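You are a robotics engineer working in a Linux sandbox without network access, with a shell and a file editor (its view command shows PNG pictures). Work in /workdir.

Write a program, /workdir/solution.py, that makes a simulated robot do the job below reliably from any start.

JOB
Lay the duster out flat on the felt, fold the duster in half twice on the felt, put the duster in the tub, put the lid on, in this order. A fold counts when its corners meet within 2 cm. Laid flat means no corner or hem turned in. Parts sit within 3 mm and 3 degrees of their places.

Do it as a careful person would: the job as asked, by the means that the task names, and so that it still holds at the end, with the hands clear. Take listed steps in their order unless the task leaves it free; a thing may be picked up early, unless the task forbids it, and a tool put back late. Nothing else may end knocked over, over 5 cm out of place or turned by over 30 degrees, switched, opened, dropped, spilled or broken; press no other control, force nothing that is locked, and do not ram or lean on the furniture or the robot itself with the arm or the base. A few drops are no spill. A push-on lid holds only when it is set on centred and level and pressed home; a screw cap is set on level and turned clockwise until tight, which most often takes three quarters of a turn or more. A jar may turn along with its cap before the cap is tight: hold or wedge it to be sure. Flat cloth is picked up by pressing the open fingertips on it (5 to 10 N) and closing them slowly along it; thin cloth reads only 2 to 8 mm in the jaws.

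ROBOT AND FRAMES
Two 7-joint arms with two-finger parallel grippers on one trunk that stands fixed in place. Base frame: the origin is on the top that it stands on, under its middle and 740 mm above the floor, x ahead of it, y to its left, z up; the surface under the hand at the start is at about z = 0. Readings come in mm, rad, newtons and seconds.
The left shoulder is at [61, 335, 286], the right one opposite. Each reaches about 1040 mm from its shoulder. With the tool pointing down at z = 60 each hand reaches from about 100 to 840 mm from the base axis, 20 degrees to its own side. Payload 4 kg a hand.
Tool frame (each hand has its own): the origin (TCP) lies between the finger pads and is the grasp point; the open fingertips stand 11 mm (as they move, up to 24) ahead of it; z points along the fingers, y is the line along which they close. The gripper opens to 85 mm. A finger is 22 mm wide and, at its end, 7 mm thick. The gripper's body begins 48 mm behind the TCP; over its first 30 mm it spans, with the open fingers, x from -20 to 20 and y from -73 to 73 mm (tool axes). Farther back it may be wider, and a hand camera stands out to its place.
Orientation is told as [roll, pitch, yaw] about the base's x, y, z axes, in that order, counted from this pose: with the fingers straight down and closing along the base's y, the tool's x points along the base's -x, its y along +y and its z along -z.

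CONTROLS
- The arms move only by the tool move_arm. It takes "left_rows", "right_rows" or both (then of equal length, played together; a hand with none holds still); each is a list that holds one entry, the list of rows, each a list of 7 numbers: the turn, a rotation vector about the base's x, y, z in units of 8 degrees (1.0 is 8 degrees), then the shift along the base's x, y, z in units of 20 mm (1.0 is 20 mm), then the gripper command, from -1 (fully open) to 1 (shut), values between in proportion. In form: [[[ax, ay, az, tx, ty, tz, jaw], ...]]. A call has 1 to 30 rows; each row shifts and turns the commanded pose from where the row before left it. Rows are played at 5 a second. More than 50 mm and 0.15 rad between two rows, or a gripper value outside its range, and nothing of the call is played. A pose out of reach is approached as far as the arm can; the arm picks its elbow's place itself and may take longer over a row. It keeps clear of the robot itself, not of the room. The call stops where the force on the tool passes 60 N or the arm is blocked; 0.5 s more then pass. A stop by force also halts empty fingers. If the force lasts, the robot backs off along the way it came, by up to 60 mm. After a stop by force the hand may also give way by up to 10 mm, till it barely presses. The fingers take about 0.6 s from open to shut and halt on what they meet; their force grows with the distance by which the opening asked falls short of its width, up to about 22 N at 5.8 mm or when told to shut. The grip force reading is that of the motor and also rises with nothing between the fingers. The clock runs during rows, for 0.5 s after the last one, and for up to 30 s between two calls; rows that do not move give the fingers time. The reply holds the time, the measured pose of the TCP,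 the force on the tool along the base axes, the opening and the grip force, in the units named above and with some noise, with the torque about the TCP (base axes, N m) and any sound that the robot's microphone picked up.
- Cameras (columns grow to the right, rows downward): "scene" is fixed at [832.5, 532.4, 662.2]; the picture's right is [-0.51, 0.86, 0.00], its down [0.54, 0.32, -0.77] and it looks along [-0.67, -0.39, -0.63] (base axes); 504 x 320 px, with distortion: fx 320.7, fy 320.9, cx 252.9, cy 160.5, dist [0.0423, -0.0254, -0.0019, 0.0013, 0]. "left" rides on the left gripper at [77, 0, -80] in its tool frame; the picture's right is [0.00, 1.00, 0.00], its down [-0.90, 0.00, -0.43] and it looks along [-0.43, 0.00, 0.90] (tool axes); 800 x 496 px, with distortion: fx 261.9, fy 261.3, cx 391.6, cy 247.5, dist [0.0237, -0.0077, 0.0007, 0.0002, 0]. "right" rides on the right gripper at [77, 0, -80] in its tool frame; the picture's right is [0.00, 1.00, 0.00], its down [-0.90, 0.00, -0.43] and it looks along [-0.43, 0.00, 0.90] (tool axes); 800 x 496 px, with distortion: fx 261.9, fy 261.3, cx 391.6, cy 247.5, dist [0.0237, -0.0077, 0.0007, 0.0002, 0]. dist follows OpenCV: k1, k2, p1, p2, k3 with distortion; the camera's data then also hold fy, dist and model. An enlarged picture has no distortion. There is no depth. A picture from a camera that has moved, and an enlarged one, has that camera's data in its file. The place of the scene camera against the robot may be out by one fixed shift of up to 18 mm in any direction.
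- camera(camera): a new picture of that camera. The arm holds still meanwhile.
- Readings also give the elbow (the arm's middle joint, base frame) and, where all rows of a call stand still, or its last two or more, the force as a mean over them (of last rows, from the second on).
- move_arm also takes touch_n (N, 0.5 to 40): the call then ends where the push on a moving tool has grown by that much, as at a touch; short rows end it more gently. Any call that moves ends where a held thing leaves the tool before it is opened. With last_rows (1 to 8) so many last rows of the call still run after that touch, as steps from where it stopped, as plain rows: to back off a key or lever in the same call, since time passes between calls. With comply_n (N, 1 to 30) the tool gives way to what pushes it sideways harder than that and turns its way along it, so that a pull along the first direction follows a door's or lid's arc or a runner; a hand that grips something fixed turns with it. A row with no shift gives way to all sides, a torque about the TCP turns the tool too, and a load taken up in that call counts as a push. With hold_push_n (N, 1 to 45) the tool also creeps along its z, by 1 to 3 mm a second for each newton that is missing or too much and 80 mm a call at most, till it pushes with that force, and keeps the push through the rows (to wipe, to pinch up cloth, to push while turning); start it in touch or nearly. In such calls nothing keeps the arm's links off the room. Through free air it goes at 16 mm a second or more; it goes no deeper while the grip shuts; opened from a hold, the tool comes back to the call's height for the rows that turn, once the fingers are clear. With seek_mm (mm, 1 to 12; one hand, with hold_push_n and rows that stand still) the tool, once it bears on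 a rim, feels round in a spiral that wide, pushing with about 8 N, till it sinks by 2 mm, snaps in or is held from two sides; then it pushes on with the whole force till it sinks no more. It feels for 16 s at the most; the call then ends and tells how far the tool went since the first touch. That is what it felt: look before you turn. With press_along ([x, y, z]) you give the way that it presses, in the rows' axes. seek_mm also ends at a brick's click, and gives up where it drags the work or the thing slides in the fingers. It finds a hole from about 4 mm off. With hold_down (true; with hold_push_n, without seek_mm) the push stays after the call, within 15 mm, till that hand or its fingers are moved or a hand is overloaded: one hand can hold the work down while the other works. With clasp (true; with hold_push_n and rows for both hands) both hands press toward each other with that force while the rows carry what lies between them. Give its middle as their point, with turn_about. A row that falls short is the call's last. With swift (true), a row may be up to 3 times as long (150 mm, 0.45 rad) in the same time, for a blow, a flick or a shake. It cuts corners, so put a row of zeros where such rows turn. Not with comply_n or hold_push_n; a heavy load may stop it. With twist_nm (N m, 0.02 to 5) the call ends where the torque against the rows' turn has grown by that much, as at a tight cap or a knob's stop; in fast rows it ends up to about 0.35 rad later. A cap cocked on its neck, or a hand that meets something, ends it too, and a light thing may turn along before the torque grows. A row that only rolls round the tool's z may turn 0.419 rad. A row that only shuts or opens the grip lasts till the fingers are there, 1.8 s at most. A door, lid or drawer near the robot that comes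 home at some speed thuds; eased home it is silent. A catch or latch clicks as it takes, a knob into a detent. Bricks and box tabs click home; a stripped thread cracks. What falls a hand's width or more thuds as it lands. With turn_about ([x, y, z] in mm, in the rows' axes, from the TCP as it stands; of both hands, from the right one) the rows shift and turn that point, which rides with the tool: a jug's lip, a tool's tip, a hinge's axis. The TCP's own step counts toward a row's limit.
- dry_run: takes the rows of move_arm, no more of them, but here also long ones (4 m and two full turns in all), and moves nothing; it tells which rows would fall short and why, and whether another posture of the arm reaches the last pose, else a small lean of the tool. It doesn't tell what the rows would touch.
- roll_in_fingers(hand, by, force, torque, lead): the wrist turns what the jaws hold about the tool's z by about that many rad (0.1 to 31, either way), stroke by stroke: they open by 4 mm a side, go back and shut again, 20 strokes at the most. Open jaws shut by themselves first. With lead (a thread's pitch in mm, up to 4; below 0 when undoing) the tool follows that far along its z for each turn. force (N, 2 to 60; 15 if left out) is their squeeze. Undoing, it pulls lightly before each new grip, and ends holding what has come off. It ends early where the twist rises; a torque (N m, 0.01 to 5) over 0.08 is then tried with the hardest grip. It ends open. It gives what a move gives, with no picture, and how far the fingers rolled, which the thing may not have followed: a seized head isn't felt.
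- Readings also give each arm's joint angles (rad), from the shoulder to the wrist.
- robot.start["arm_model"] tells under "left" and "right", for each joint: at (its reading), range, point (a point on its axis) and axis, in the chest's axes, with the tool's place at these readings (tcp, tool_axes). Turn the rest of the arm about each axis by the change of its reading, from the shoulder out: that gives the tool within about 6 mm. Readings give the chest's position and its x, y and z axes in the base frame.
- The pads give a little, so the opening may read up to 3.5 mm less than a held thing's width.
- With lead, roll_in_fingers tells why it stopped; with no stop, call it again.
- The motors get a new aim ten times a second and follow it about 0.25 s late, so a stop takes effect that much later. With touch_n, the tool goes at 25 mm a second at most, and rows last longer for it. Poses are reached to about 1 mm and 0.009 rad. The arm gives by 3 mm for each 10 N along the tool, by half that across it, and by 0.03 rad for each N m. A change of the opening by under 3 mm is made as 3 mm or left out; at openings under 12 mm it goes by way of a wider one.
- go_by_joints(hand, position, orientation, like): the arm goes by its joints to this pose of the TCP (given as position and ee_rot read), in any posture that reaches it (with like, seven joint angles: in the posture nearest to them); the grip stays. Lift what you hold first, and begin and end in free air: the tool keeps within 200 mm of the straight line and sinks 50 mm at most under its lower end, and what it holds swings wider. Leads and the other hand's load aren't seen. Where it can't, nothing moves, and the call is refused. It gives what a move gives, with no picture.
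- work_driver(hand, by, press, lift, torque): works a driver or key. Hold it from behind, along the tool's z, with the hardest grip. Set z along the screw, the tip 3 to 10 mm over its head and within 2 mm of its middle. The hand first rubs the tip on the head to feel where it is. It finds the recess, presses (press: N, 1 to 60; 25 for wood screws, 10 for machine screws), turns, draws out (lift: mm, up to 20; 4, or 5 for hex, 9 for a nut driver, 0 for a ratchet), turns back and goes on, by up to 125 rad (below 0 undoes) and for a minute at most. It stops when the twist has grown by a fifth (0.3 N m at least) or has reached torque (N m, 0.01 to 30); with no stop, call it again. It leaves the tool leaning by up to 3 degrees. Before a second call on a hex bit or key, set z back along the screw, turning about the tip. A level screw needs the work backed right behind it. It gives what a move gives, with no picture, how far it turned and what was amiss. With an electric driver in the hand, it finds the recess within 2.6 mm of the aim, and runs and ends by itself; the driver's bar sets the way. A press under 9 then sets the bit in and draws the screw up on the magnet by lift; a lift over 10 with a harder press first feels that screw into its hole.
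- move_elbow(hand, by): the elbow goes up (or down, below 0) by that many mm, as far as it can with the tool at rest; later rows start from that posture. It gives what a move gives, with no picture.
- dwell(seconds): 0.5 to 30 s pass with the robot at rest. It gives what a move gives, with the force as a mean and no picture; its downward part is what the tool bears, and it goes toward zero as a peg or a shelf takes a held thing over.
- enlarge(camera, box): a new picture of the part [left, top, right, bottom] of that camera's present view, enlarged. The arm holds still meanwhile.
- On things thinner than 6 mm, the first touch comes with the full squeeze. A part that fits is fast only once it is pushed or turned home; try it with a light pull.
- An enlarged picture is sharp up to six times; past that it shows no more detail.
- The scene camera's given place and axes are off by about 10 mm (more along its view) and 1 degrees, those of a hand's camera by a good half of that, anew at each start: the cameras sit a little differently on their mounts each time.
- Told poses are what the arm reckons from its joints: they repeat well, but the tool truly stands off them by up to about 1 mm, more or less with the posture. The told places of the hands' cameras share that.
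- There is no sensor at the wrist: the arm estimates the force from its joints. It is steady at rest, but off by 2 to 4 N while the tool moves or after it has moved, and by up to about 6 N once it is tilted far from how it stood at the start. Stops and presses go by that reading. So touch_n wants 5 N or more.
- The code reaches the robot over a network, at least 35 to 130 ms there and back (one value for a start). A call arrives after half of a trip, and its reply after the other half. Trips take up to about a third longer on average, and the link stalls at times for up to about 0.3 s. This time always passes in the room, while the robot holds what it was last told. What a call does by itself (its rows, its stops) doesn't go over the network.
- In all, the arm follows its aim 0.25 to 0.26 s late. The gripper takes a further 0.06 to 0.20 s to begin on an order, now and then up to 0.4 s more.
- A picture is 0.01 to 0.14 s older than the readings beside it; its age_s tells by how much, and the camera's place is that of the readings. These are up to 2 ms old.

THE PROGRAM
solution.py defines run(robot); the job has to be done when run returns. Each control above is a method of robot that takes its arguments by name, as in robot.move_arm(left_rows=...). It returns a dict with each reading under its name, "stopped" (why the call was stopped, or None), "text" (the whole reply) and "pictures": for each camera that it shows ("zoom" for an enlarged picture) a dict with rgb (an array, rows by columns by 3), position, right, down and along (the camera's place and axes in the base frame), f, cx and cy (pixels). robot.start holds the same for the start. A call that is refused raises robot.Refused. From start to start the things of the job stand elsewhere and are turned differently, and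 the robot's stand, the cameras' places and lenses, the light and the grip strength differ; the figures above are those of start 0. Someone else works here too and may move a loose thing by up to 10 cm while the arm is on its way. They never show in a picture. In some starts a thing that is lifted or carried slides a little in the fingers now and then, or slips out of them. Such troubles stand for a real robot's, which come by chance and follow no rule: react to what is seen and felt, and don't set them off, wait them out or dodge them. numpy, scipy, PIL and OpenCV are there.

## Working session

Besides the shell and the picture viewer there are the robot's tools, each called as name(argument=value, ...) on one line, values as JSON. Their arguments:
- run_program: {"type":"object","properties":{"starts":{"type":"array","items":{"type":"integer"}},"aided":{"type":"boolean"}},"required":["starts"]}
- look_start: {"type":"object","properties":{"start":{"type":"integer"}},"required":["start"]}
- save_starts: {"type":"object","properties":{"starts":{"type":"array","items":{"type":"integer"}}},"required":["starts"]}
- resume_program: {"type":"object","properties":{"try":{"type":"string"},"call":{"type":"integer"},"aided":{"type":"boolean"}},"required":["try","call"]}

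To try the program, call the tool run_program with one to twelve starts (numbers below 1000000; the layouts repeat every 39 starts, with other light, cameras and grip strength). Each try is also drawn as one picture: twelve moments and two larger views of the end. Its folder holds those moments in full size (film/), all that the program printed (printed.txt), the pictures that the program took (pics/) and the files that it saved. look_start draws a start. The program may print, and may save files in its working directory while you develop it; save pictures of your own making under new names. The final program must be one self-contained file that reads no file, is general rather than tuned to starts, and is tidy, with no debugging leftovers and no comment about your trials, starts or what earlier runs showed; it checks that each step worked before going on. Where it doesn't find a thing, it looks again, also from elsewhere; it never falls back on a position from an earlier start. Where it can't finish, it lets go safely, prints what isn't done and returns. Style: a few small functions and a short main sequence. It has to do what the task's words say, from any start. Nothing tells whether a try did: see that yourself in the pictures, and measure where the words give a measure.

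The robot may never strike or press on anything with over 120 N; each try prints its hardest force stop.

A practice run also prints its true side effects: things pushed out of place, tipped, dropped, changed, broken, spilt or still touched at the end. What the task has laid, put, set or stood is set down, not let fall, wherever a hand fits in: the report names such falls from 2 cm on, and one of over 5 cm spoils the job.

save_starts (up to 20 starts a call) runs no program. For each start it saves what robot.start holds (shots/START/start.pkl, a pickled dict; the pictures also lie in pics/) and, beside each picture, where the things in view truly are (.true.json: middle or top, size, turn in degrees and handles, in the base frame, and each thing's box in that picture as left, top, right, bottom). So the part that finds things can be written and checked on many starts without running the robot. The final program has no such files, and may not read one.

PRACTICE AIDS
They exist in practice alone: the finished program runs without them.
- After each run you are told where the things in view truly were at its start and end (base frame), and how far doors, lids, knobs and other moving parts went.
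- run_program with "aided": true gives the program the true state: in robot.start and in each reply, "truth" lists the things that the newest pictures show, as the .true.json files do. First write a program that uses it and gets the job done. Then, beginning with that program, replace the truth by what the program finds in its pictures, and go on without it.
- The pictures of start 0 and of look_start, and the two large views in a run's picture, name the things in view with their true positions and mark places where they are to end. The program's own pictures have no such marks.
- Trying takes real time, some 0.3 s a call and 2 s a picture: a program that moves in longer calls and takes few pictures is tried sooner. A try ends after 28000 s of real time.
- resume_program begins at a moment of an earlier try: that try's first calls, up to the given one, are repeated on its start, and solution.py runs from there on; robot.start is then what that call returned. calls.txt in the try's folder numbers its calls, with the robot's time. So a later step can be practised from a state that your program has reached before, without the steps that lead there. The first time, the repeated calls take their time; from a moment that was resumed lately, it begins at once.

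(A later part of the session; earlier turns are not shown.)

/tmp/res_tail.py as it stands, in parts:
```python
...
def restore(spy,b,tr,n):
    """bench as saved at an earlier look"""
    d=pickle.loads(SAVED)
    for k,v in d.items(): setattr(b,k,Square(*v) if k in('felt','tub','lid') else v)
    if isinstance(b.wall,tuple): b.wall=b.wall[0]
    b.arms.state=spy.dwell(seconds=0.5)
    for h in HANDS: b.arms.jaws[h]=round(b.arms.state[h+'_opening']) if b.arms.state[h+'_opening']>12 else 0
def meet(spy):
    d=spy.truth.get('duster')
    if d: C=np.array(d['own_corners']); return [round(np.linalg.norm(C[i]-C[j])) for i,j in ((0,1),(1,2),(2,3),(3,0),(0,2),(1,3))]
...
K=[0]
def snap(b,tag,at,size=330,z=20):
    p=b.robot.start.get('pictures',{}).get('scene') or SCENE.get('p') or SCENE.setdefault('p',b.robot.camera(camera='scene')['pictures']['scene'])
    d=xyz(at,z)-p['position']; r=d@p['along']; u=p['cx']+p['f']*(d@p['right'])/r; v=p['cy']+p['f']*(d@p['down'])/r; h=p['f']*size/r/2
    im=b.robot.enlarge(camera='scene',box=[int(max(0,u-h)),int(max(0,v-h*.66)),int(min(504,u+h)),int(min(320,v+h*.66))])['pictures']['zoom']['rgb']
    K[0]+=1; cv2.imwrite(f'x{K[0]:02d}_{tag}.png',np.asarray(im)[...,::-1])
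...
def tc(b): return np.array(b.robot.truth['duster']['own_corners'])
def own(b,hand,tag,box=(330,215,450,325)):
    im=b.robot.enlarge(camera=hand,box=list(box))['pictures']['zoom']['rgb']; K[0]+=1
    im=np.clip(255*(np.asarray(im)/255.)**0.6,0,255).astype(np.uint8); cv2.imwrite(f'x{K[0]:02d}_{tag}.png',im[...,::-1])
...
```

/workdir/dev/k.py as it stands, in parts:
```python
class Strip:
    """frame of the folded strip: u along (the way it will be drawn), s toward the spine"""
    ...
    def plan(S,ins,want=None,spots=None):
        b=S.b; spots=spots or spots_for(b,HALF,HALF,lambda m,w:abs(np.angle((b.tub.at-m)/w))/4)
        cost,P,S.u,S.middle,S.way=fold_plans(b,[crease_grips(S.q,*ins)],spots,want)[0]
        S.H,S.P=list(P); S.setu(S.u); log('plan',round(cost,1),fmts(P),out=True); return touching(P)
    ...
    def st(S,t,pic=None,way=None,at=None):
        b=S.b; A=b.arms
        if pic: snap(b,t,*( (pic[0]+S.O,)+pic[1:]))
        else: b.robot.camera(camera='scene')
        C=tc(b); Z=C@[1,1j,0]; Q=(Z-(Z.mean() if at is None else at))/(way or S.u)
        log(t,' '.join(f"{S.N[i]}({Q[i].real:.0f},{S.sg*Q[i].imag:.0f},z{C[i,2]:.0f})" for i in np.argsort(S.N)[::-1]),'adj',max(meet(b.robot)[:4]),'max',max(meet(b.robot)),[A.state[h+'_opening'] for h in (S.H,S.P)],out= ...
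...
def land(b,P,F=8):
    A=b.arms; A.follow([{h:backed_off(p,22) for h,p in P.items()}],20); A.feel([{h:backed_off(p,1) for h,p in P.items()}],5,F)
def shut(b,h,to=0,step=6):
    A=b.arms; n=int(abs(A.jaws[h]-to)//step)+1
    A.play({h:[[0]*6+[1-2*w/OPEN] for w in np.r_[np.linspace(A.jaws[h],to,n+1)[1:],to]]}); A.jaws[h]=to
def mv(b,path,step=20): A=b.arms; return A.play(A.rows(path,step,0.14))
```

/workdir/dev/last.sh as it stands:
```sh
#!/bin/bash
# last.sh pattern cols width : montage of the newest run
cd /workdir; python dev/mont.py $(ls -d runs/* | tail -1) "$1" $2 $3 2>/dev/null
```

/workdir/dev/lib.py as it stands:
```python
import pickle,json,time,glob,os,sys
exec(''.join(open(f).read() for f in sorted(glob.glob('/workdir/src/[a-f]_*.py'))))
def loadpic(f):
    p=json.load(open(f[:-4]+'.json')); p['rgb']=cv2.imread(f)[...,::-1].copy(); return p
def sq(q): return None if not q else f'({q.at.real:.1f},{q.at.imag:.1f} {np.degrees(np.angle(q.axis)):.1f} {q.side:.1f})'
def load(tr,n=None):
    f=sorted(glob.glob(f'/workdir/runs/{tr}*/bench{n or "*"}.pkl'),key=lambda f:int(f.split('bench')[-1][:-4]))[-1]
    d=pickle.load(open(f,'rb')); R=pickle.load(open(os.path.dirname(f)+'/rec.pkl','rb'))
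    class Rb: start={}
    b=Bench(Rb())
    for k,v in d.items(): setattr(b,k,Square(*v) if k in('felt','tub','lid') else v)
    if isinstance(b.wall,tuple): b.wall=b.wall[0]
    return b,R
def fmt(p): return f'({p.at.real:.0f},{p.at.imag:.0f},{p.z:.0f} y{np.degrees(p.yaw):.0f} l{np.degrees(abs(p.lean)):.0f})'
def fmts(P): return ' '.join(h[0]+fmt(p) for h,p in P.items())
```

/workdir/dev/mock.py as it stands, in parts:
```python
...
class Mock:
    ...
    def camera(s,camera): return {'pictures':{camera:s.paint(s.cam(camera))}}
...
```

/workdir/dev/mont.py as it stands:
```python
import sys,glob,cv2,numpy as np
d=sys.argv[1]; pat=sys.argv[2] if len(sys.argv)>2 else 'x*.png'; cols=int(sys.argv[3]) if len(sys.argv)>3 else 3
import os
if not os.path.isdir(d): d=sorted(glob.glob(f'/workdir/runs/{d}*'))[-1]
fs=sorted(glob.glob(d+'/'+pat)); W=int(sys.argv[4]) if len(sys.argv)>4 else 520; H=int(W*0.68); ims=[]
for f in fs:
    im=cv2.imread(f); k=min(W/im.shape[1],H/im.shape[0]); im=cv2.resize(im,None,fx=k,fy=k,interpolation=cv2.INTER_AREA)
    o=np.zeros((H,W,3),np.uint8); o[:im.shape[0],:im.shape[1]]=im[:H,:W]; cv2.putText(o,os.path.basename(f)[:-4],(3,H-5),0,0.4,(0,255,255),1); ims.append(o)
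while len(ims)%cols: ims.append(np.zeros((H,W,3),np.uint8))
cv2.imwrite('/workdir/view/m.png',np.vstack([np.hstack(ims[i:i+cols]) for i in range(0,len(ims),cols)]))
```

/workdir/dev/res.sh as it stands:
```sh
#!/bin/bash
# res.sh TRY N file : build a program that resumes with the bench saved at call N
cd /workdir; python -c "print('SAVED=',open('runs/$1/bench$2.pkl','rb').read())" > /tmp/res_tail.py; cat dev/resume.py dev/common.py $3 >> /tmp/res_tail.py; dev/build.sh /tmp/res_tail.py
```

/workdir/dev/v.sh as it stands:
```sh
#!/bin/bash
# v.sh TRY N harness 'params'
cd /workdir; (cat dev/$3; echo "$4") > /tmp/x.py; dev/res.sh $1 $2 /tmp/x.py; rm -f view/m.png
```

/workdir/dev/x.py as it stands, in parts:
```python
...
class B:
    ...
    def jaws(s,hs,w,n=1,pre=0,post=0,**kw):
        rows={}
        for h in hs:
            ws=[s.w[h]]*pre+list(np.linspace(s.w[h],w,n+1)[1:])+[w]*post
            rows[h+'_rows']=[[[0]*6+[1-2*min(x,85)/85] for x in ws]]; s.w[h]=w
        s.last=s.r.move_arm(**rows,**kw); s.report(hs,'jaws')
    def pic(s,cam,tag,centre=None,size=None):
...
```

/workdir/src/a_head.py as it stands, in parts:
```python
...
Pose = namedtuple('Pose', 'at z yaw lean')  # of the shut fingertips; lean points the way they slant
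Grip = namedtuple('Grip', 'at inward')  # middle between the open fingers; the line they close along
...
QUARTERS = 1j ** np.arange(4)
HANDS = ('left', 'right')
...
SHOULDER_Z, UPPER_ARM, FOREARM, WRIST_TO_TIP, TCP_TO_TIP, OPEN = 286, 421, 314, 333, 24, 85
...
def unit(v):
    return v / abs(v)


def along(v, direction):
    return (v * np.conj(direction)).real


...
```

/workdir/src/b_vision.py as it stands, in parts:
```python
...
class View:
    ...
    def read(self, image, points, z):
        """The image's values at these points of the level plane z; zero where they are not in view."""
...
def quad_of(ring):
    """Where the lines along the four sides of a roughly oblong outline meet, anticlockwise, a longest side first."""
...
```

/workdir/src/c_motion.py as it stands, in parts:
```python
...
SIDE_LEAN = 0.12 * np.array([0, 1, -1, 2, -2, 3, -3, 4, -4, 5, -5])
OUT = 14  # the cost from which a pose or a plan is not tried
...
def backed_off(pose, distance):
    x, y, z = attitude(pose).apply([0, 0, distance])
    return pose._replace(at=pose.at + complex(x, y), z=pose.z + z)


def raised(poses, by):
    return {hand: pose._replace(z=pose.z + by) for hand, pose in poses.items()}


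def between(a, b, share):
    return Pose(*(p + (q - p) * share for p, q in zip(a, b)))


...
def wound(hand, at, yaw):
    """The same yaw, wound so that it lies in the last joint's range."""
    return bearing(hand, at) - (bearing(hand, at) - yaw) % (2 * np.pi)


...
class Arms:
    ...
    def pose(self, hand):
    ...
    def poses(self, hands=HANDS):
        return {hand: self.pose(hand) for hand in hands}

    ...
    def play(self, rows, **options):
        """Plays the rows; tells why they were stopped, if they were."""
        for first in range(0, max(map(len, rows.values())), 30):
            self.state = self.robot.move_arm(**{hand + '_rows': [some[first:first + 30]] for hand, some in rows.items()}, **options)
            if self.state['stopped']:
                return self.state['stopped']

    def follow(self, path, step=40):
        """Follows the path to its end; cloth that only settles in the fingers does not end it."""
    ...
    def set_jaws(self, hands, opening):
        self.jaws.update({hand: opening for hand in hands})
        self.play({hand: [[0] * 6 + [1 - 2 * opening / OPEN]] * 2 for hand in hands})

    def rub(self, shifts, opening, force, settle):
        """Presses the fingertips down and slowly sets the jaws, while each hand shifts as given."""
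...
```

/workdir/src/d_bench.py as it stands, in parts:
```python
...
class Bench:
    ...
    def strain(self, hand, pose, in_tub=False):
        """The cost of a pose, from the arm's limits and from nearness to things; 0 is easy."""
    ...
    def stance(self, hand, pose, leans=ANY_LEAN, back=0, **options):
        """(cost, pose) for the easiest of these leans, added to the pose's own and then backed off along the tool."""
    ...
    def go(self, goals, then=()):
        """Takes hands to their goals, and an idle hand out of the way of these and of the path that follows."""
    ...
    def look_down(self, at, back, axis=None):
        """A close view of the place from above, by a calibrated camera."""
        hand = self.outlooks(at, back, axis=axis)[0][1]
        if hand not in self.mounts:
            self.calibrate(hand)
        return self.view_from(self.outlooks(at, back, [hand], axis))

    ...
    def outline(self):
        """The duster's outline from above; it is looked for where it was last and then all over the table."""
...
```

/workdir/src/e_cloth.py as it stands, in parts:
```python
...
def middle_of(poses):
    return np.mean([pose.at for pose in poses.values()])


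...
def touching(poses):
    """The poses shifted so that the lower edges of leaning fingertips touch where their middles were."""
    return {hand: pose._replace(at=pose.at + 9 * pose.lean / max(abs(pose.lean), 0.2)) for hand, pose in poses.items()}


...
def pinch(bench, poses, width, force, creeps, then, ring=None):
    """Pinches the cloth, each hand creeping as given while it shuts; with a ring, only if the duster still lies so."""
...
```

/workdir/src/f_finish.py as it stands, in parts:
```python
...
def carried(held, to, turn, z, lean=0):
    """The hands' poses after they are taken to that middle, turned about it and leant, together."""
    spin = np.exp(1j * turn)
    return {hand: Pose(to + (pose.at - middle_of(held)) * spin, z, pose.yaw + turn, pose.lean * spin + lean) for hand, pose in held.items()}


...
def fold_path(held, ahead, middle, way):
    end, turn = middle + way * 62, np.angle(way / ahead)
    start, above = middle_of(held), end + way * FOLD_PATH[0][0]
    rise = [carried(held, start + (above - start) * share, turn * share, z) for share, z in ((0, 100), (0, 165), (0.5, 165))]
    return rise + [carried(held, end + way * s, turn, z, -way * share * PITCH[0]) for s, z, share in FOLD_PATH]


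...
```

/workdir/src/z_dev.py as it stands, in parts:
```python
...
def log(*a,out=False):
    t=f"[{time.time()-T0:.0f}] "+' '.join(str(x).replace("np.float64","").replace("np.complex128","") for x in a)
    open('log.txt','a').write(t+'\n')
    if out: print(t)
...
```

View /workdir/view/m.png

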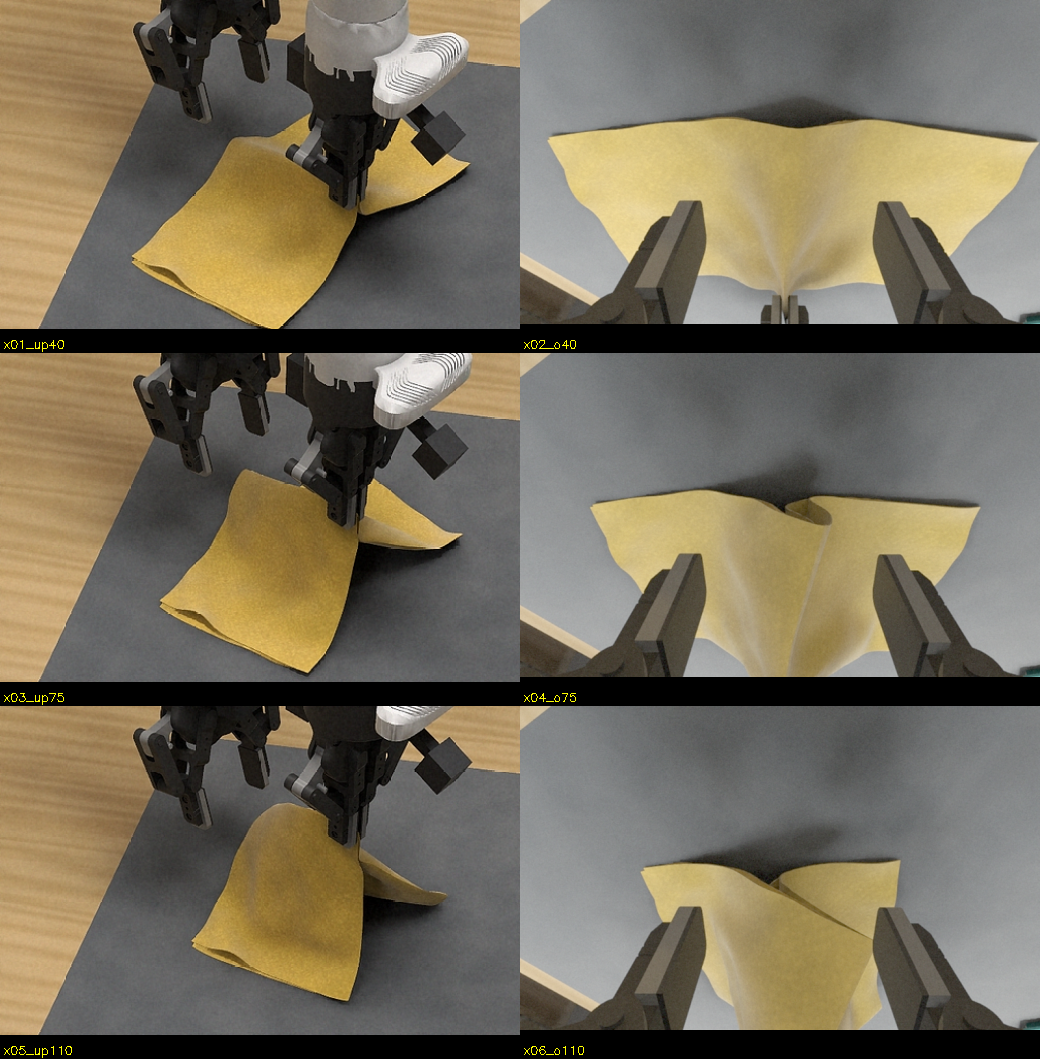

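```bash
cd /workdir; cat > /tmp/t.py <<'EOF'
def ridge_fold(b,S,PR):
    A=b.arms; P=S.plan(PR['ins'],PR.get('want')); H,SP=S.H,S.P
    P={h:p._replace(at=p.at-S.u*PR.get('bias',0)) for h,p in P.items()}
    A.jaws.update({H:PR['wh'],SP:PR['ws']}); b.go({h:backed_off(p,70) for h,p in P.items()})
    S.st('before',at=S.hem)
    A.follow([{H:backed_off(P[H],PR['hover'])}],20)
    land(b,{SP:P[SP]}); A.rub({SP:0},0,PR['F'],6)
    P[SP]=P[SP]._replace(at=A.pose(SP).at)
    mv(b,[{SP:P[SP]._replace(z=PR['up'],at=P[SP].at-S.s*PR['in'])}],15); S.st('up',(S.c,300,30),at=S.hem); own(b,H,'up',(290,180,490,330))
    shut(b,H); S.st('shut',at=S.hem); own(b,H,'shut',(290,180,490,330))
    held={H:P[H]._replace(at=A.pose(H).at),SP:P[SP]}
    held[SP]=held[SP]._replace(at=held[SP].at+S.s*PR['out'])
    path=fold_path(held,S.u,S.middle,S.way)
    path=[{h:p._replace(z=max(3,p.z-PR['low']*(h==H))) for h,p in stop.items()} for stop in path]
    A.follow(path[:4],25); S.st('hang',(middle_of(A.poses()),400,110),S.way)
    A.follow(path[4:],20); S.st('taut',None,S.way)
    A.set_jaws(HANDS,18); A.follow([raised(A.poses(),70)],25); b.duster=S.middle; ring=b.outline(); S.st('free',(ring.mean(),260,10),S.way)
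    log('WAY',np.degrees(np.angle(S.way)),S.N,b.robot.n,out=True); return ring
def test(spy,b):
    restore(spy,b,0,0); ring=b.outline(); A=b.arms
    S=Strip(b,ring,np.exp(1j*np.radians(WAY)),NM); ridge_fold(b,S,PR)
EOF
cat dev/k.py /tmp/t.py > dev/x2.py; dev/v.sh 058_start2 22 x2.py "WAY=15.4;NM='iooi';PR=dict(ins=(22,8),wh=60,ws=46,hover=6,F=7,up=45,low=10,out=0,**{'in':5})"
```

```text
(no output)
```

resume_program(try="058_start2", call=163, aided=true)

```text
start 2: the program ran to its end; ended at 395 s after 28 calls; force stops 0; side effects: none; picture: runs/068_start2/film.png
truly, at the start (base frame, mm): duster middle [199.0, 77.0, 17.0], its own corners [[311.0, 62.0, 5.0], [261.0, -10.0, 6.0], [125.0, 131.0, 1.0], [252.0, 153.0, 4.0]], 29% lying open; felt top [474.0, 276.0, 0.0], turned 45.0 degrees; duster tub top [768.0, 477.0, 4.0], turned 46.0 degrees; tub middle [768.0, 477.0, 25.0], turned 46.0 degrees; tub lid middle [545.0, 630.0, 17.0], turned -54.0 degrees
truly, at the end (base frame, mm): duster middle [419.0, 255.0, 6.0], its own corners [[362.0, 181.0, 3.0], [362.0, 180.0, 6.0], [362.0, 205.0, 7.0], [372.0, 179.0, 5.0]], 25% lying open; felt top [474.0, 276.0, 0.0], turned 45.0 degrees; duster tub top [768.0, 477.0, 4.0], turned 46.0 degrees; tub middle [768.0, 477.0, 25.0], turned 46.0 degrees; tub lid middle [545.0, 630.0, 17.0], turned -54.0 degrees
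[7] plan 2.3 r(386,226,0 y16 l12) l(498,258,0 y-164 l5)
[18] before To(-144,1,z4) Ti(-148,8,z1) Bo(149,6,z2) Bi(147,12,z1) adj 295 max 297 [60.5, 46.0]
[51] up To(-136,24,z3) Ti(-139,29,z1) Bo(142,23,z2) Bi(140,27,z1) adj 279 max 281 [60.5, 2.9]
[165] shut To(-107,9,z3) Ti(-112,12,z1) Bo(119,11,z2) Bi(118,14,z1) adj 230 max 231 [4.4, 2.9]
[183] hang To(-4,3,z49) Ti(-7,-2,z41) Bo(5,-2,z40) Bi(5,0,z40) adj 13 max 13 [3.5, 2.9]
[199] taut To(-2,-3,z7) Ti(-5,-4,z4) Bo(18,4,z4) Bi(-10,3,z6) adj 28 max 28 [3.5, 2.9]
[215] free To(-5,-4,z6) Ti(-4,-4,z3) Bo(19,3,z7) Bi(-9,5,z5) adj 28 max 28 [17.6, 85.1]
[215] WAY 105.37156570097028 ['Ti', 'To', 'Bo', 'Bi'] 28
[215] end t 394.2 calls 28 [(0.49), (0.24)]
```

```bash
cd /workdir; dev/last.sh 'x*.png' 3 420
```

```text
(no output)
```

View /workdir/view/m.png

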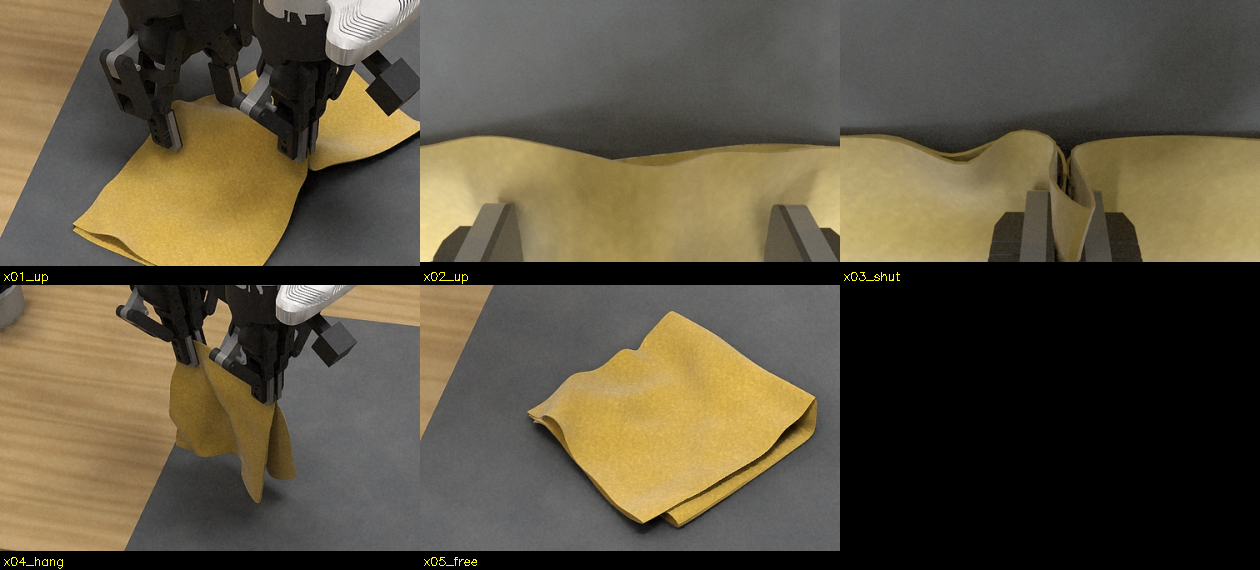

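```bash
cd /workdir; cat runs/068_start2/calls.txt | cut -c1-110 | tail -16; python - <<'EOF'
import cv2,numpy as np,glob
fs=sorted(glob.glob('/workdir/runs/068_start2/pics/*.png')); print([f.split('/')[-1] for f in fs])
a=cv2.imread('/workdir/runs/068_start2/x05_free.png'); h=cv2.imread('/workdir/runs/068_start2/x04_hang.png'); print(a.shape,h.shape)
z=cv2.imread([f for f in fs if 'zoom' in f][-2]); print(z.shape)
g=lambda im:np.clip(255*(im/255.)**0.8,0,255).astype(np.uint8)
r=lambda im:cv2.resize(im,(int(im.shape[1]*480/im.shape[0]),480),interpolation=cv2.INTER_CUBIC)
H,W=a.shape[:2]; H2,W2=h.shape[:2]; H3,W3=z.shape[:2]
cv2.imwrite('/workdir/view/m.png',np.hstack([r(g(h[int(H2*.15):int(H2*.9),int(W2*.3):int(W2*.8)])),r(g(a[int(H*.05):int(H*.7),int(W*.2):int(W*.65)])),r(g(z[int(H3*.15):int(H3*.85),int(W3*.28):int(W3*.72)]))]))
EOF
```

```text
176 328.0 s move_arm
177 328.1 s enlarge
178 328.3 s enlarge
179 375.2 s move_arm
180 375.4 s camera
181 375.5 s enlarge
182 379.6 s move_arm
183 379.8 s enlarge
184 384.2 s move_arm
185 384.4 s camera
186 386.5 s move_arm
187 387.8 s move_arm
188 388.1 s dry_run
189 394.2 s move_arm
190 394.3 s enlarge
191 394.7 s enlarge
['199_scene.png', '203_zoom.png', '207_scene.png', '213_zoom.png', '214_zoom.png', '217_scene.png', '218_zoom.png', '220_zoom.png', '222_scene.png', '227_zoom.png', '228_zoom.png']
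(319, 504, 3) (319, 504, 3)
(499, 800, 3)
```

View /workdir/view/m.png

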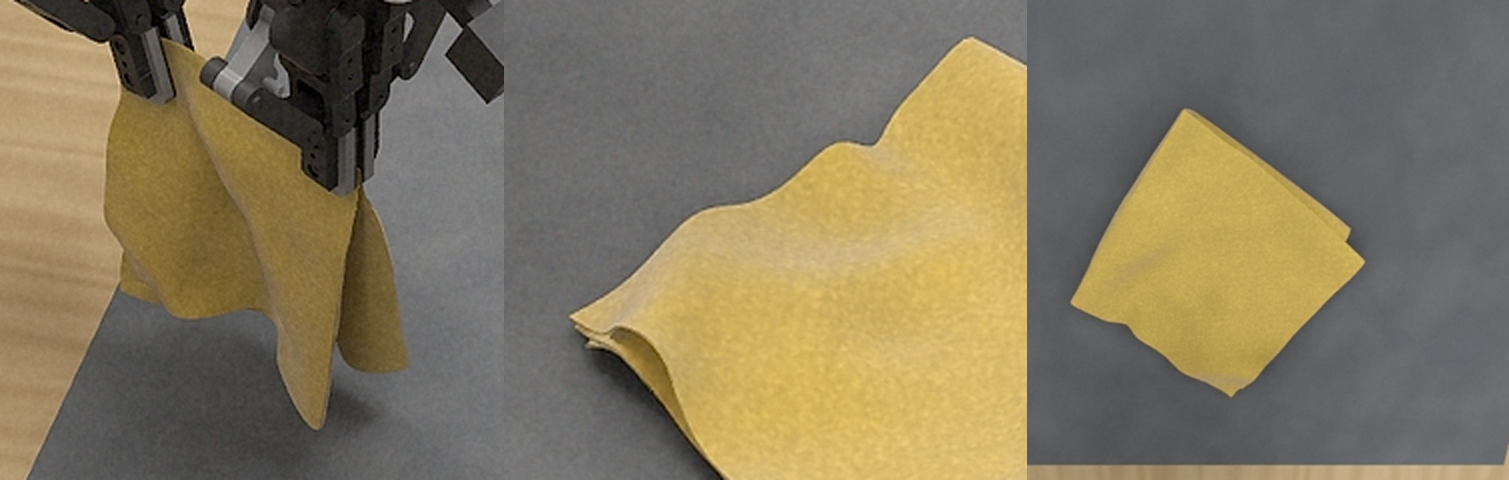

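```bash
cd /workdir; python - <<'EOF'
s=open('dev/k.py').read()
s=s.replace("A.play({h:[[0]*6+[1-2*w/OPEN] for w in np.r_[np.linspace(A.jaws[h],to,n+1)[1:],to]]}); A.jaws[h]=to",
"A.play({h:[[0,0,0,0.006*(-1)**k,0,0,1-2*w/OPEN] for k,w in enumerate(np.r_[np.linspace(A.jaws[h],to,n+1)[1:],to,to])]}); A.jaws[h]=to")
open('dev/k.py','w').write(s)
EOF
cat > dev/t3_.py <<'EOF'
def lay_path(held,ahead,middle,way,stops):
    end,turn=middle+way*62,np.angle(way/ahead); start,above=middle_of(held),end+way*stops[0][0]; top=stops[0][1]
    return [carried(held,start+(above-start)*sh,turn*sh,z) for sh,z in ((0,100),(0,top),(0.5,top))]+[carried(held,end+way*s,turn,z) for s,z in stops]
def ridge_fold(b,S,PR):
    A=b.arms; P=S.plan(PR['ins'],PR.get('want')); H,SP=S.H,S.P; V=PR.get('V',1)
    P={h:p._replace(at=p.at-S.u*PR.get('bias',0)) for h,p in P.items()}
    A.jaws.update({H:PR['wh'],SP:PR['ws']}); b.go({h:backed_off(p,70) for h,p in P.items()})
    if V: S.st('before',at=S.hem)
    A.follow([{H:backed_off(P[H],PR['hover'])}],20)
    land(b,{SP:P[SP]}); A.rub({SP:0},0,PR['F'],6)
    P[SP]=P[SP]._replace(at=A.pose(SP).at)
    mv(b,[{SP:P[SP]._replace(z=PR['up'],at=P[SP].at-S.s*PR['pull'])}],15)
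    shut(b,H,PR['half'])
    mv(b,[{SP:P[SP]._replace(z=PR['hover']+PR['low'])}],15)
    shut(b,H); S.st('shut',at=S.hem)
    if V: own(b,H,'shut',(290,180,490,330))
    held={H:P[H]._replace(at=A.pose(H).at),SP:P[SP]._replace(at=P[SP].at+S.s*PR['out'])}
    path=lay_path(held,S.u,S.middle,S.way,PR['lay'])
    path=[{h:p._replace(z=max(4,p.z-PR['low']*(h==H))) for h,p in stop.items()} for stop in path]
    A.follow(path[:4],25); S.st('hang',(middle_of(A.poses()),330,100),S.way)
    k=4
    for j in PR.get('looks',()):
        A.follow(path[k:4+j],PR['step']); k=4+j; S.st(f'lay{j}',(middle_of(A.poses())-S.way*30,330,50),S.way)
    A.follow(path[k:],PR['step']); S.st('taut',None,S.way)
    A.set_jaws(HANDS,18); A.follow([raised(A.poses(),70)],25); b.duster=S.middle; ring=b.outline(); S.st('free',(ring.mean(),260,10),S.way)
    log('WAY',np.degrees(np.angle(S.way)),S.N,b.robot.n,out=True); return ring
def test(spy,b):
    restore(spy,b,0,0); ring=b.outline(); A=b.arms
    S=Strip(b,ring,np.exp(1j*np.radians(WAY)),NM); ridge_fold(b,S,PR)
LAY=((-215,160),(-205,125),(-140,100),(-75,65),(-25,28),(0,14))
EOF
cat dev/k.py dev/t3_.py > dev/x3.py; dev/v.sh 058_start2 22 x3.py "WAY=15.4;NM='iooi';PR=dict(ins=(18,8),wh=56,ws=46,hover=6,F=7,up=40,half=18,low=8,out=2,pull=4,lay=LAY,step=20,looks=(2,3))"
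```

```text
(no output)
```

resume_program(try="058_start2", call=163, aided=true)

```text
start 2: the program ran to its end; ended at 397 s after 32 calls; force stops 0; side effects: none; picture: runs/069_start2/film.png
truly, at the start (base frame, mm): duster middle [199.0, 77.0, 17.0], its own corners [[311.0, 62.0, 5.0], [261.0, -10.0, 6.0], [125.0, 131.0, 1.0], [252.0, 153.0, 4.0]], 29% lying open; felt top [474.0, 276.0, 0.0], turned 45.0 degrees; duster tub top [768.0, 477.0, 4.0], turned 46.0 degrees; tub middle [768.0, 477.0, 25.0], turned 46.0 degrees; tub lid middle [545.0, 630.0, 17.0], turned -54.0 degrees
truly, at the end (base frame, mm): duster middle [423.0, 243.0, 4.0], its own corners [[365.0, 163.0, 3.0], [368.0, 163.0, 5.0], [367.0, 167.0, 1.0], [373.0, 163.0, 1.0]], 26% lying open; felt top [474.0, 276.0, 0.0], turned 45.0 degrees; duster tub top [768.0, 477.0, 4.0], turned 46.0 degrees; tub middle [768.0, 477.0, 25.0], turned 46.0 degrees; tub lid middle [545.0, 630.0, 17.0], turned -54.0 degrees
[7] plan 2.3 r(383,225,0 y16 l12) l(498,258,0 y-164 l5)
[18] before To(-144,1,z4) Ti(-148,8,z1) Bo(149,6,z2) Bi(147,12,z1) adj 295 max 297 [56.1, 46.0]
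[259] shut To(-114,5,z3) Ti(-116,6,z1) Bo(117,-0,z2) Bi(117,3,z1) adj 234 max 234 [4.0, 3.5]
[281] hang To(-8,3,z39) Ti(-7,-3,z34) Bo(7,-3,z31) Bi(8,3,z30) adj 18 max 18 [4.0, 3.5]
[294] lay2 To(-3,-1,z3) Ti(-0,-3,z2) Bo(6,-1,z1) Bi(-3,5,z1) adj 11 max 11 [4.0, 3.5]
[304] lay3 To(-3,-1,z4) Ti(-0,-3,z1) Bo(6,-1,z1) Bi(-2,5,z1) adj 10 max 10 [4.0, 3.5]
[315] taut To(-0,-1,z5) Ti(0,-3,z3) Bo(2,-0,z1) Bi(-2,4,z2) adj 7 max 7 [4.0, 3.5]
[329] free To(-1,-1,z5) Ti(-0,-3,z3) Bo(3,-0,z1) Bi(-2,4,z1) adj 8 max 8 [18.0, 85.1]
[329] WAY 105.37156570097028 ['Ti', 'To', 'Bo', 'Bi'] 32
[329] end t 396.2 calls 32 [(0.49), (0.25)]
```

```bash
cd /workdir; dev/last.sh 'x*.png' 3 420
```

```text
(no output)
```

View /workdir/view/m.png

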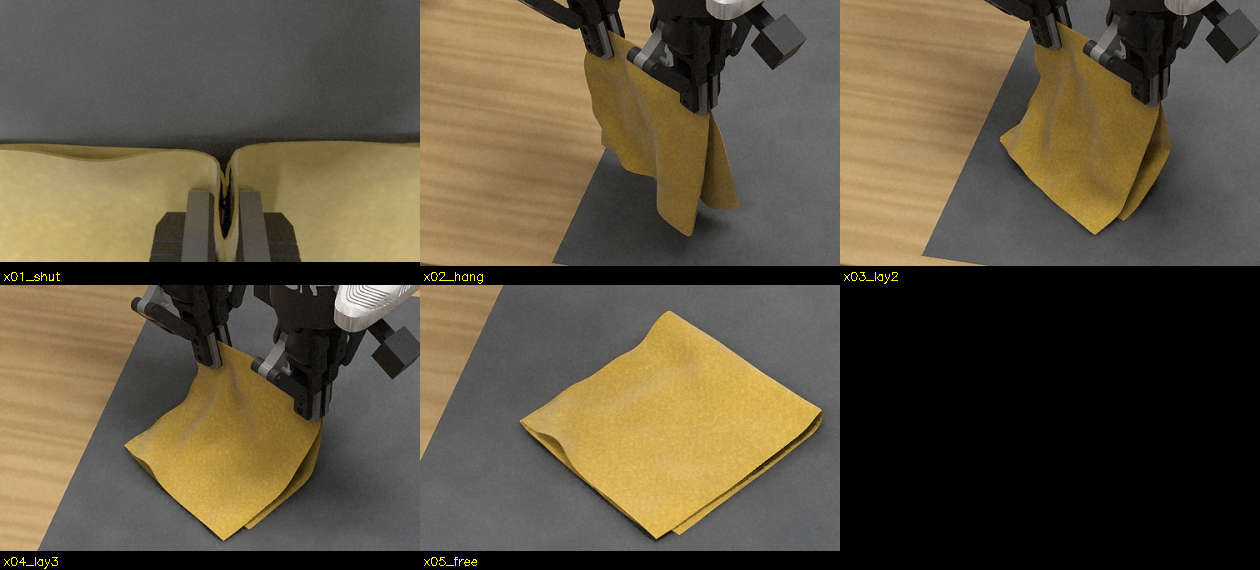

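```bash
cd /workdir; sed -n 164,200p runs/069_start2/calls.txt | cut -c1-60 | paste - - - ; dev/v.sh 048_start2 21 x3.py "WAY=105;NM='oiio';PR=dict(ins=(18,8),wh=56,ws=46,hover=6,F=7,up=40,half=18,low=8,out=2,pull=4,lay=LAY,step=20,looks=())"; sed -i 's/^            s.t=r.get(.t.,s.t)$/            if r.get("t",s.t)-s.t>12: log(s.n,"LONG",name,round(r["t"]-s.t,1),r["text"][:300].replace("\\n"," | "),{a:np.round(v,3).tolist() for a,v in k.items()})\n            s.t=r.get("t",s.t)/' src/z_dev.py; dev/v.sh 048_start2 21 x3.py "WAY=105;NM='oiio';PR=dict(ins=(18,8),wh=56,ws=46,hover=6,F=7,up=40,half=18,low=8,out=2,pull=4,lay=LAY,step=20,looks=())"; grep -c LONG solution.py
```

```text
164 301.7 s dwell	165 302.0 s dry_run	166 303.6 s move_arm
167 303.8 s enlarge	168 306.9 s dry_run	169 314.0 s move_arm
170 315.9 s move_elbow	171 316.0 s camera	172 317.5 s move_arm
173 318.8 s move_arm	174 320.4 s move_arm	175 331.3 s move_arm
176 332.6 s move_arm	177 367.1 s move_arm	178 368.2 s move_arm
179 375.6 s move_arm	180 375.8 s camera	181 375.9 s enlarge
182 380.4 s move_arm	183 380.6 s enlarge	184 383.2 s move_arm
185 383.4 s enlarge	186 384.9 s move_arm	187 385.0 s enlarge
188 386.9 s move_arm	189 387.1 s camera	190 388.6 s move_arm
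191 389.8 s move_arm	192 390.1 s dry_run	193 396.2 s move_arm
194 396.3 s enlarge	195 396.6 s enlarge	
1
```

resume_program(try="048_start2", call=161, aided=true)

```text
start 2: the program ran to its end; ended at 386 s after 28 calls; force stops 0; side effects: none; picture: runs/070_start2/film.png
truly, at the start (base frame, mm): duster middle [199.0, 77.0, 17.0], its own corners [[311.0, 62.0, 5.0], [261.0, -10.0, 6.0], [125.0, 131.0, 1.0], [252.0, 153.0, 4.0]], 29% lying open; felt top [474.0, 276.0, 0.0], turned 45.0 degrees; duster tub top [768.0, 477.0, 4.0], turned 46.0 degrees; tub middle [768.0, 477.0, 25.0], turned 46.0 degrees; tub lid middle [545.0, 630.0, 17.0], turned -54.0 degrees
truly, at the end (base frame, mm): duster middle [480.0, 200.0, 4.0], its own corners [[432.0, 116.0, 3.0], [422.0, 122.0, 5.0], [433.0, 115.0, 2.0], [441.0, 116.0, 4.0]], 26% lying open; felt top [474.0, 276.0, 0.0], turned 45.0 degrees; duster tub top [768.0, 477.0, 4.0], turned 46.0 degrees; tub middle [768.0, 477.0, 25.0], turned 46.0 degrees; tub lid middle [545.0, 630.0, 17.0], turned -54.0 degrees
[6] plan 0.3 r(523,186,0 y-255 l5) l(491,303,0 y-75 l5)
[11] before To(-144,4,z3) Ti(-143,10,z1) Bo(147,4,z3) Bi(149,5,z3) adj 292 max 293 [56.1, 46.4]
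[168] shut To(-129,14,z4) Ti(-132,17,z1) Bo(131,12,z4) Bi(132,11,z3) adj 264 max 264 [3.3, 4.0]
[192] hang To(-10,-2,z21) Ti(-9,6,z15) Bo(9,-2,z19) Bi(10,-2,z14) adj 21 max 21 [3.3, 4.0]
[211] taut To(-1,-4,z11) Ti(-7,9,z14) Bo(8,-3,z3) Bi(-0,-2,z2) adj 18 max 23 [4.0, 4.0]
[223] free To(-0,-1,z3) Ti(-8,7,z5) Bo(8,-4,z4) Bi(0,-2,z2) adj 13 max 20 [18.0, 85.1]
[223] WAY 15.371565700970203 ['To', 'Ti', 'Bi', 'Bo'] 28
[223] end t 385.7 calls 28 [(0.5), (0.25)]
```

```bash
cd /workdir; dev/last.sh 'x*.png' 3 420; grep LONG $(ls -d runs/* | tail -1)/log.txt | cut -c1-900
```

```text
[1] 1 LONG dwell 314.5 t: 314.5 | left_position: [510.8, 238.8, 323.3] | left_ee_rot: [-0.002, 0.002, -2.351] | left_contact_force: [0.0, -0.2, 0.8] | left_mean force: [0.02, -0.17, 0.77] | left_ft_torque: [-0.06, 0.08, -0.07] | left_opening: 85.1 | left_gripper_force: 0.1 | left_joint angles: [0.187, 0.363, -0.017, 1.356, 0.009, 1.424,  {'seconds': 0.5}
[98] 13 LONG move_arm 12.3 t: 352.4 | left_position: [493.6, 297.2, 60.7] | left_ee_rot: [-0.002, -0.086, -1.312] | left_contact_force: [0.1, -0.6, 1.7] | left_ft_torque: [0.14, -0.08, -0.08] | left_opening: 4.0 | left_gripper_force: 6.5 | left_joint angles: [0.106, 0.627, 0.133, 1.908, -0.281, 0.611, -1.599] | left_elbow: [307.0, 309.0, 626 {'right_rows': [[[0.0, 0.0, 0.0, 0.006, 0.0, 0.0, -0.19], [0.0, 0.0, 0.0, -0.006, 0.0, 0.0, -0.062], [0.0, 0.0, 0.0, 0.006, 0.0, 0.0, 0.066], [0.0, 0.0, 0.0, -0.006, 0.0, 0.0, 0.193], [0.0, 0.0, 0.0, 0.006, 0.0, 0.0, 0.321], [0.0, 0.0, 0.0, -0.006, 0.0, 0.0, 0.449], [0.0, 0.0, 0.0, 0.006, 0.0, 0.0, 0.576], [0.0, 0.0, 0.0, -0.006, 0.0, 0.0, 0.576], [0.0, 0.0, 0.0, 0.006, 0.0, 0.0, 0.576]]]}
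[166] 15 LONG move_arm 16.7 t: 370.1 | left_position: [493.5, 301.5, 37.9] | left_ee_rot: [0.0, -0.084, -1.304] | left_contact_force: [-1.1, 0.2, 2.1] | left_ft_torque: [-0.12, -0.04, 0.05] | left_opening: 4.0 | left_gripper_force: 5.3 | left_joint angles: [0.087, 0.674, 0.119, 1.922, -0.302, 0.548, -1.574] | left_elbow: [322.9, 312.8, 614.0] {'right_rows': [[[0.0, 0.0, 0.0, 0.006, 0.0, 0.0, 0.682], [0.0, 0.0, 0.0, -0.006, 0.0, 0.0, 0.788], [0.0, 0.0, 0.0, 0.006, 0.0, 0.0, 0.894], [0.0, 0.0, 0.0, -0.006, 0.0, 0.0, 1.0], [0.0, 0.0, 0.0, 0.006, 0.0, 0.0, 1.0], [0.0, 0.0, 0.0, -0.006, 0.0, 0.0, 1.0]]]}
```

View /workdir/view/m.png

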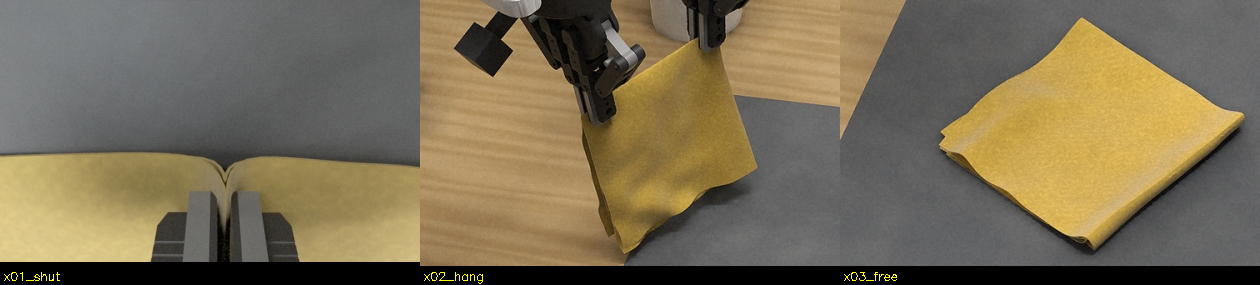

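```bash
cd /workdir; ls runs/069_start2/*.pkl; cat > dev/t4_.py <<'EOF'
def packet_frame(ring,way):
    q=quad_of(ring); k=np.argmax(along((q+np.roll(q,-1))/2-q.mean(),way)); q=np.roll(q,-k)
    return q,-1j*unit(q[1]-q[0])
def tow_path(held,ahead,tub,way,stops):
    turn=np.angle(way/ahead); start,above=middle_of(held),tub.at+way*stops[0][0]; top=stops[0][1]
    return [carried(held,start+(above-start)*sh,turn*sh,z) for sh,z in ((0,top/2),(0.15,top),(0.6,top))]+[carried(held,tub.at+way*s,turn,z) for s,z in stops]
def tow_plans(b,grip,stops):
    plans=[]
    for h,side,way in product(HANDS,(1j,-1j),b.tub.axis*QUARTERS):
        for lean in SIDE_LEAN[:7]:
            yaw=wound(h,grip.at,np.angle(grip.inward*side)); held={h:Pose(grip.at,0,yaw,lean*np.exp(1j*yaw))}
            path=tow_path(held,-grip.inward,b.tub,way,stops)
            cost=max(b.strain(h,s[h],in_tub=k>3) for k,s in enumerate([held]+path))+40*lean**2+abs(np.angle(-way/grip.inward))/2+abs(middle_of(path[3])-grip.at)/300
            plans.append((cost,held,way))
    return sorted(plans,key=cost_of)
def test(spy,b):
    restore(spy,b,0,0); ring=b.outline(); A=b.arms; O=22-28j
    q,ahead=packet_frame(ring,np.exp(1j*np.radians(WAY))); D,W=PR['D'],PR['D']+PR['out']
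    C=tc(b)@[1,1j,0]; sp=1j*ahead*np.sign(along(ring.mean()-C.mean(),1j*ahead))
    grip=Grip(q[:2].mean()-ahead*(D-W/2)+sp*PR['side'],-ahead)
    cost,P,way=tow_plans(b,grip,PR['stops'])[0]; h,=P; P=touching(P); P={h:P[h]._replace(lean=P[h].lean-ahead*PR['tilt'])}
    log('plan',round(cost,1),fmts(P),np.degrees(np.angle(way)),out=True)
    def st(t,w,pic=None):
        if pic: snap(b,t,pic[0]+O,*pic[1:])
        else: b.robot.camera(camera='scene')
        C=tc(b); Z=C@[1,1j,0]; Q=(Z-Z.mean())/w
        log(t,' '.join(f"{N[i]}({Q[i].real:.0f},{Q[i].imag:.0f},z{C[i,2]:.0f})" for i in np.argsort(N)[::-1]),'adj',max(meet(b.robot)[:4]),'max',max(meet(b.robot)),A.state[h+'_opening'],np.round((Z.mean()-b.tub.at)/way),out=True)
    pinch(b,P,W,PR['F'],{h:-ahead*(W/2-2)*PR['creep']},()); st('pinched',ahead,(ring.mean(),260,10))
    held={h:P[h]._replace(at=A.pose(h).at,lean=P[h].lean+ahead*PR['tilt'])}; path=tow_path(held,ahead,b.tub,way,PR['stops'])
    A.follow(path[:4],25); st('hang',way,(middle_of(A.poses([h])),330,100))
    k=PR['look']; A.follow(path[4:4+k],20); st('rim',way,(b.tub.at-way*30,330,50))
    A.follow(path[4+k:],15); st('down',way,(b.tub.at,300,20))
    A.set_jaws([h],PR['open']); A.follow([raised(A.poses([h]),90)],20); st('free',way,(b.tub.at,300,20))
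    v=b.look_down(b.tub.at,285,b.tub.axis); K[0]+=1; cv2.imwrite(f'x{K[0]:02d}_top.png',v.rgb[...,::-1].astype(np.uint8))
STOPS=((-150,170),(-135,140),(-70,110),(-10,80),(30,58),(48,35),(52,16))
EOF
cat dev/k.py dev/t4_.py > dev/x4.py; dev/v.sh 069_start2 31 x4.py "WAY=105.4;N=['Ti','To','Bo','Bi'];PR=dict(D=32,out=10,side=0,F=7,tilt=0.03,creep=1,stops=STOPS,look=3,open=22)"
cat > /tmp/o.py <<'EOF'
exec(open('/workdir/dev/lib.py').read()); exec(open('/workdir/dev/t4_.py').read())
b,R=load('069'); ring=R[-1]['ring']; q,ahead=packet_frame(ring,np.exp(1j*np.radians(105.4))); print(np.round(q),np.degrees(np.angle(ahead)),sq(b.tub))
for c,P,w in tow_plans(b,Grip(q[:2].mean()-ahead*11,-ahead),STOPS)[:5]: print(round(c,1),fmts(P),np.degrees(np.angle(w)))
EOF
python /tmp/o.py
```

```text
runs/069_start2/bench31.pkl
runs/069_start2/bench4.pkl
runs/069_start2/rec.pkl
[481.+329.j 337.+301.j 364.+158.j 516.+181.j] 100.99823266016861 (767.0,477.1 45.8 189.7)
9.6 l(411,304,0 y-169 l7) -44.16187749841749
10.5 l(411,304,0 y-169 l14) -44.16187749841749
10.7 l(411,304,0 y-169 l14) 45.83812250158252
12.7 l(411,304,0 y-169 l21) -44.16187749841749
21.4 l(411,304,0 y-169 l21) 45.83812250158252
```

```bash
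cd /workdir; python - <<'EOF'
s=open('dev/t4_.py').read()
a=s.index('def tow_path'); z=s.index('def test')
s=s[:a]+'''def tow_path(held,ahead,tub,way,stops,lean):
    (h,p),=held.items(); turn=np.angle(way/ahead); top=stops[0][1]
    lay=[Pose(tub.at+way*s,z,p.yaw+turn,lean) for s,z in stops]
    return [{h:q} for q in [between(p,lay[0],sh)._replace(z=z) for sh,z in ((0,top/2),(0.15,top),(0.6,top))]+lay]
def tow_plans(b,grip,stops):
    plans=[]
    for h,side in product(HANDS,(1j,-1j)):
        yaw=wound(h,grip.at,np.angle(grip.inward*side))
        c0,p=b.stance(h,Pose(grip.at,0,yaw,0j),SIDE_LEAN*np.exp(1j*yaw))
        for way,pitch,roll in product(b.tub.axis*QUARTERS,(0.2,0.4,0.6,0,-0.2),(0,0.15,-0.15,0.3,-0.3)) if c0<OUT else ():
            path=tow_path({h:p},-grip.inward,b.tub,way,stops,way*complex(pitch,roll))
            cost=c0+max(b.strain(h,path[k][h],in_tub=k>3) for k in (2,3,-1))+3*(pitch-0.3)**2+25*roll**2+abs(np.angle(-way/grip.inward))/2+abs(middle_of(path[3])-grip.at)/300
            plans.append((cost,{h:p},way,way*complex(pitch,roll)))
    return sorted(plans,key=cost_of)
'''+s[z:]
s=s.replace("cost,P,way=tow_plans","cost,P,way,lean=tow_plans").replace("b.tub,way,PR['stops'])","b.tub,way,PR['stops'],lean)")
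open('dev/t4_.py','w').write(s)
EOF
sed -i 's/for c,P,w in tow_plans(b,Grip(q\[:2\].mean()-ahead\*11,-ahead),STOPS)\[:5\]: print(round(c,1),fmts(P),np.degrees(np.angle(w)))/for c,P,w,l in tow_plans(b,Grip(q[:2].mean()-ahead*11,-ahead),STOPS)[:9]: print(round(c,1),fmts(P),np.degrees(np.angle(w)),np.round(l\/w,2))/' /tmp/o.py; python /tmp/o.py
```

```text
[481.+329.j 337.+301.j 364.+158.j 516.+181.j] 100.99823266016861 (767.0,477.1 45.8 189.7)
53.8 l(411,304,0 y-169 l0) 45.83812250158252 (0.2-0.15j)
54.4 l(411,304,0 y-169 l0) 45.83812250158252 (0.2+0j)
55.0 l(411,304,0 y-169 l0) 135.83812250158255 (-0.2-0.15j)
57.3 l(411,304,0 y-169 l0) 135.83812250158255 (-0-0.3j)
57.4 l(411,304,0 y-169 l0) -44.16187749841749 (0.2+0.15j)
57.8 l(411,304,0 y-169 l0) -44.16187749841749 0.3j
58.8 l(411,304,0 y-169 l0) -44.16187749841749 0.15j
58.8 l(411,304,0 y-169 l0) 45.83812250158252 -0.3j
59.7 l(411,304,0 y-169 l0) -44.16187749841749 (0.2+0j)
```

```bash
cd /workdir; sed -i 's/in_tub=k>3) for k in (2,3,-1))/in_tub=k<0) for k in (2,3,-1))/' dev/t4_.py; python /tmp/o.py; cat dev/k.py dev/t4_.py > dev/x4.py; dev/v.sh 069_start2 31 x4.py "WAY=105.4;N=['Ti','To','Bo','Bi'];PR=dict(D=32,out=10,side=0,F=7,tilt=0.03,creep=1,stops=STOPS,look=3,open=22)"
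```

```text
[481.+329.j 337.+301.j 364.+158.j 516.+181.j] 100.99823266016861 (767.0,477.1 45.8 189.7)
1.4 l(411,304,0 y-169 l0) 45.83812250158252 (0.4+0j)
1.6 l(411,304,0 y-169 l0) 45.83812250158252 (0.6+0j)
1.9 l(411,304,0 y-169 l0) 45.83812250158252 (0.2-0.15j)
1.9 l(411,304,0 y-169 l0) 45.83812250158252 (0.4+0.15j)
1.9 l(411,304,0 y-169 l0) 45.83812250158252 (0.4-0.15j)
2.2 l(411,304,0 y-169 l0) 45.83812250158252 (0.6+0.15j)
2.2 l(411,304,0 y-169 l0) 45.83812250158252 (0.6-0.15j)
2.5 l(411,304,0 y-169 l0) 45.83812250158252 (0.2+0j)
3.6 l(411,304,0 y-169 l0) 45.83812250158252 (0.2-0.3j)
```

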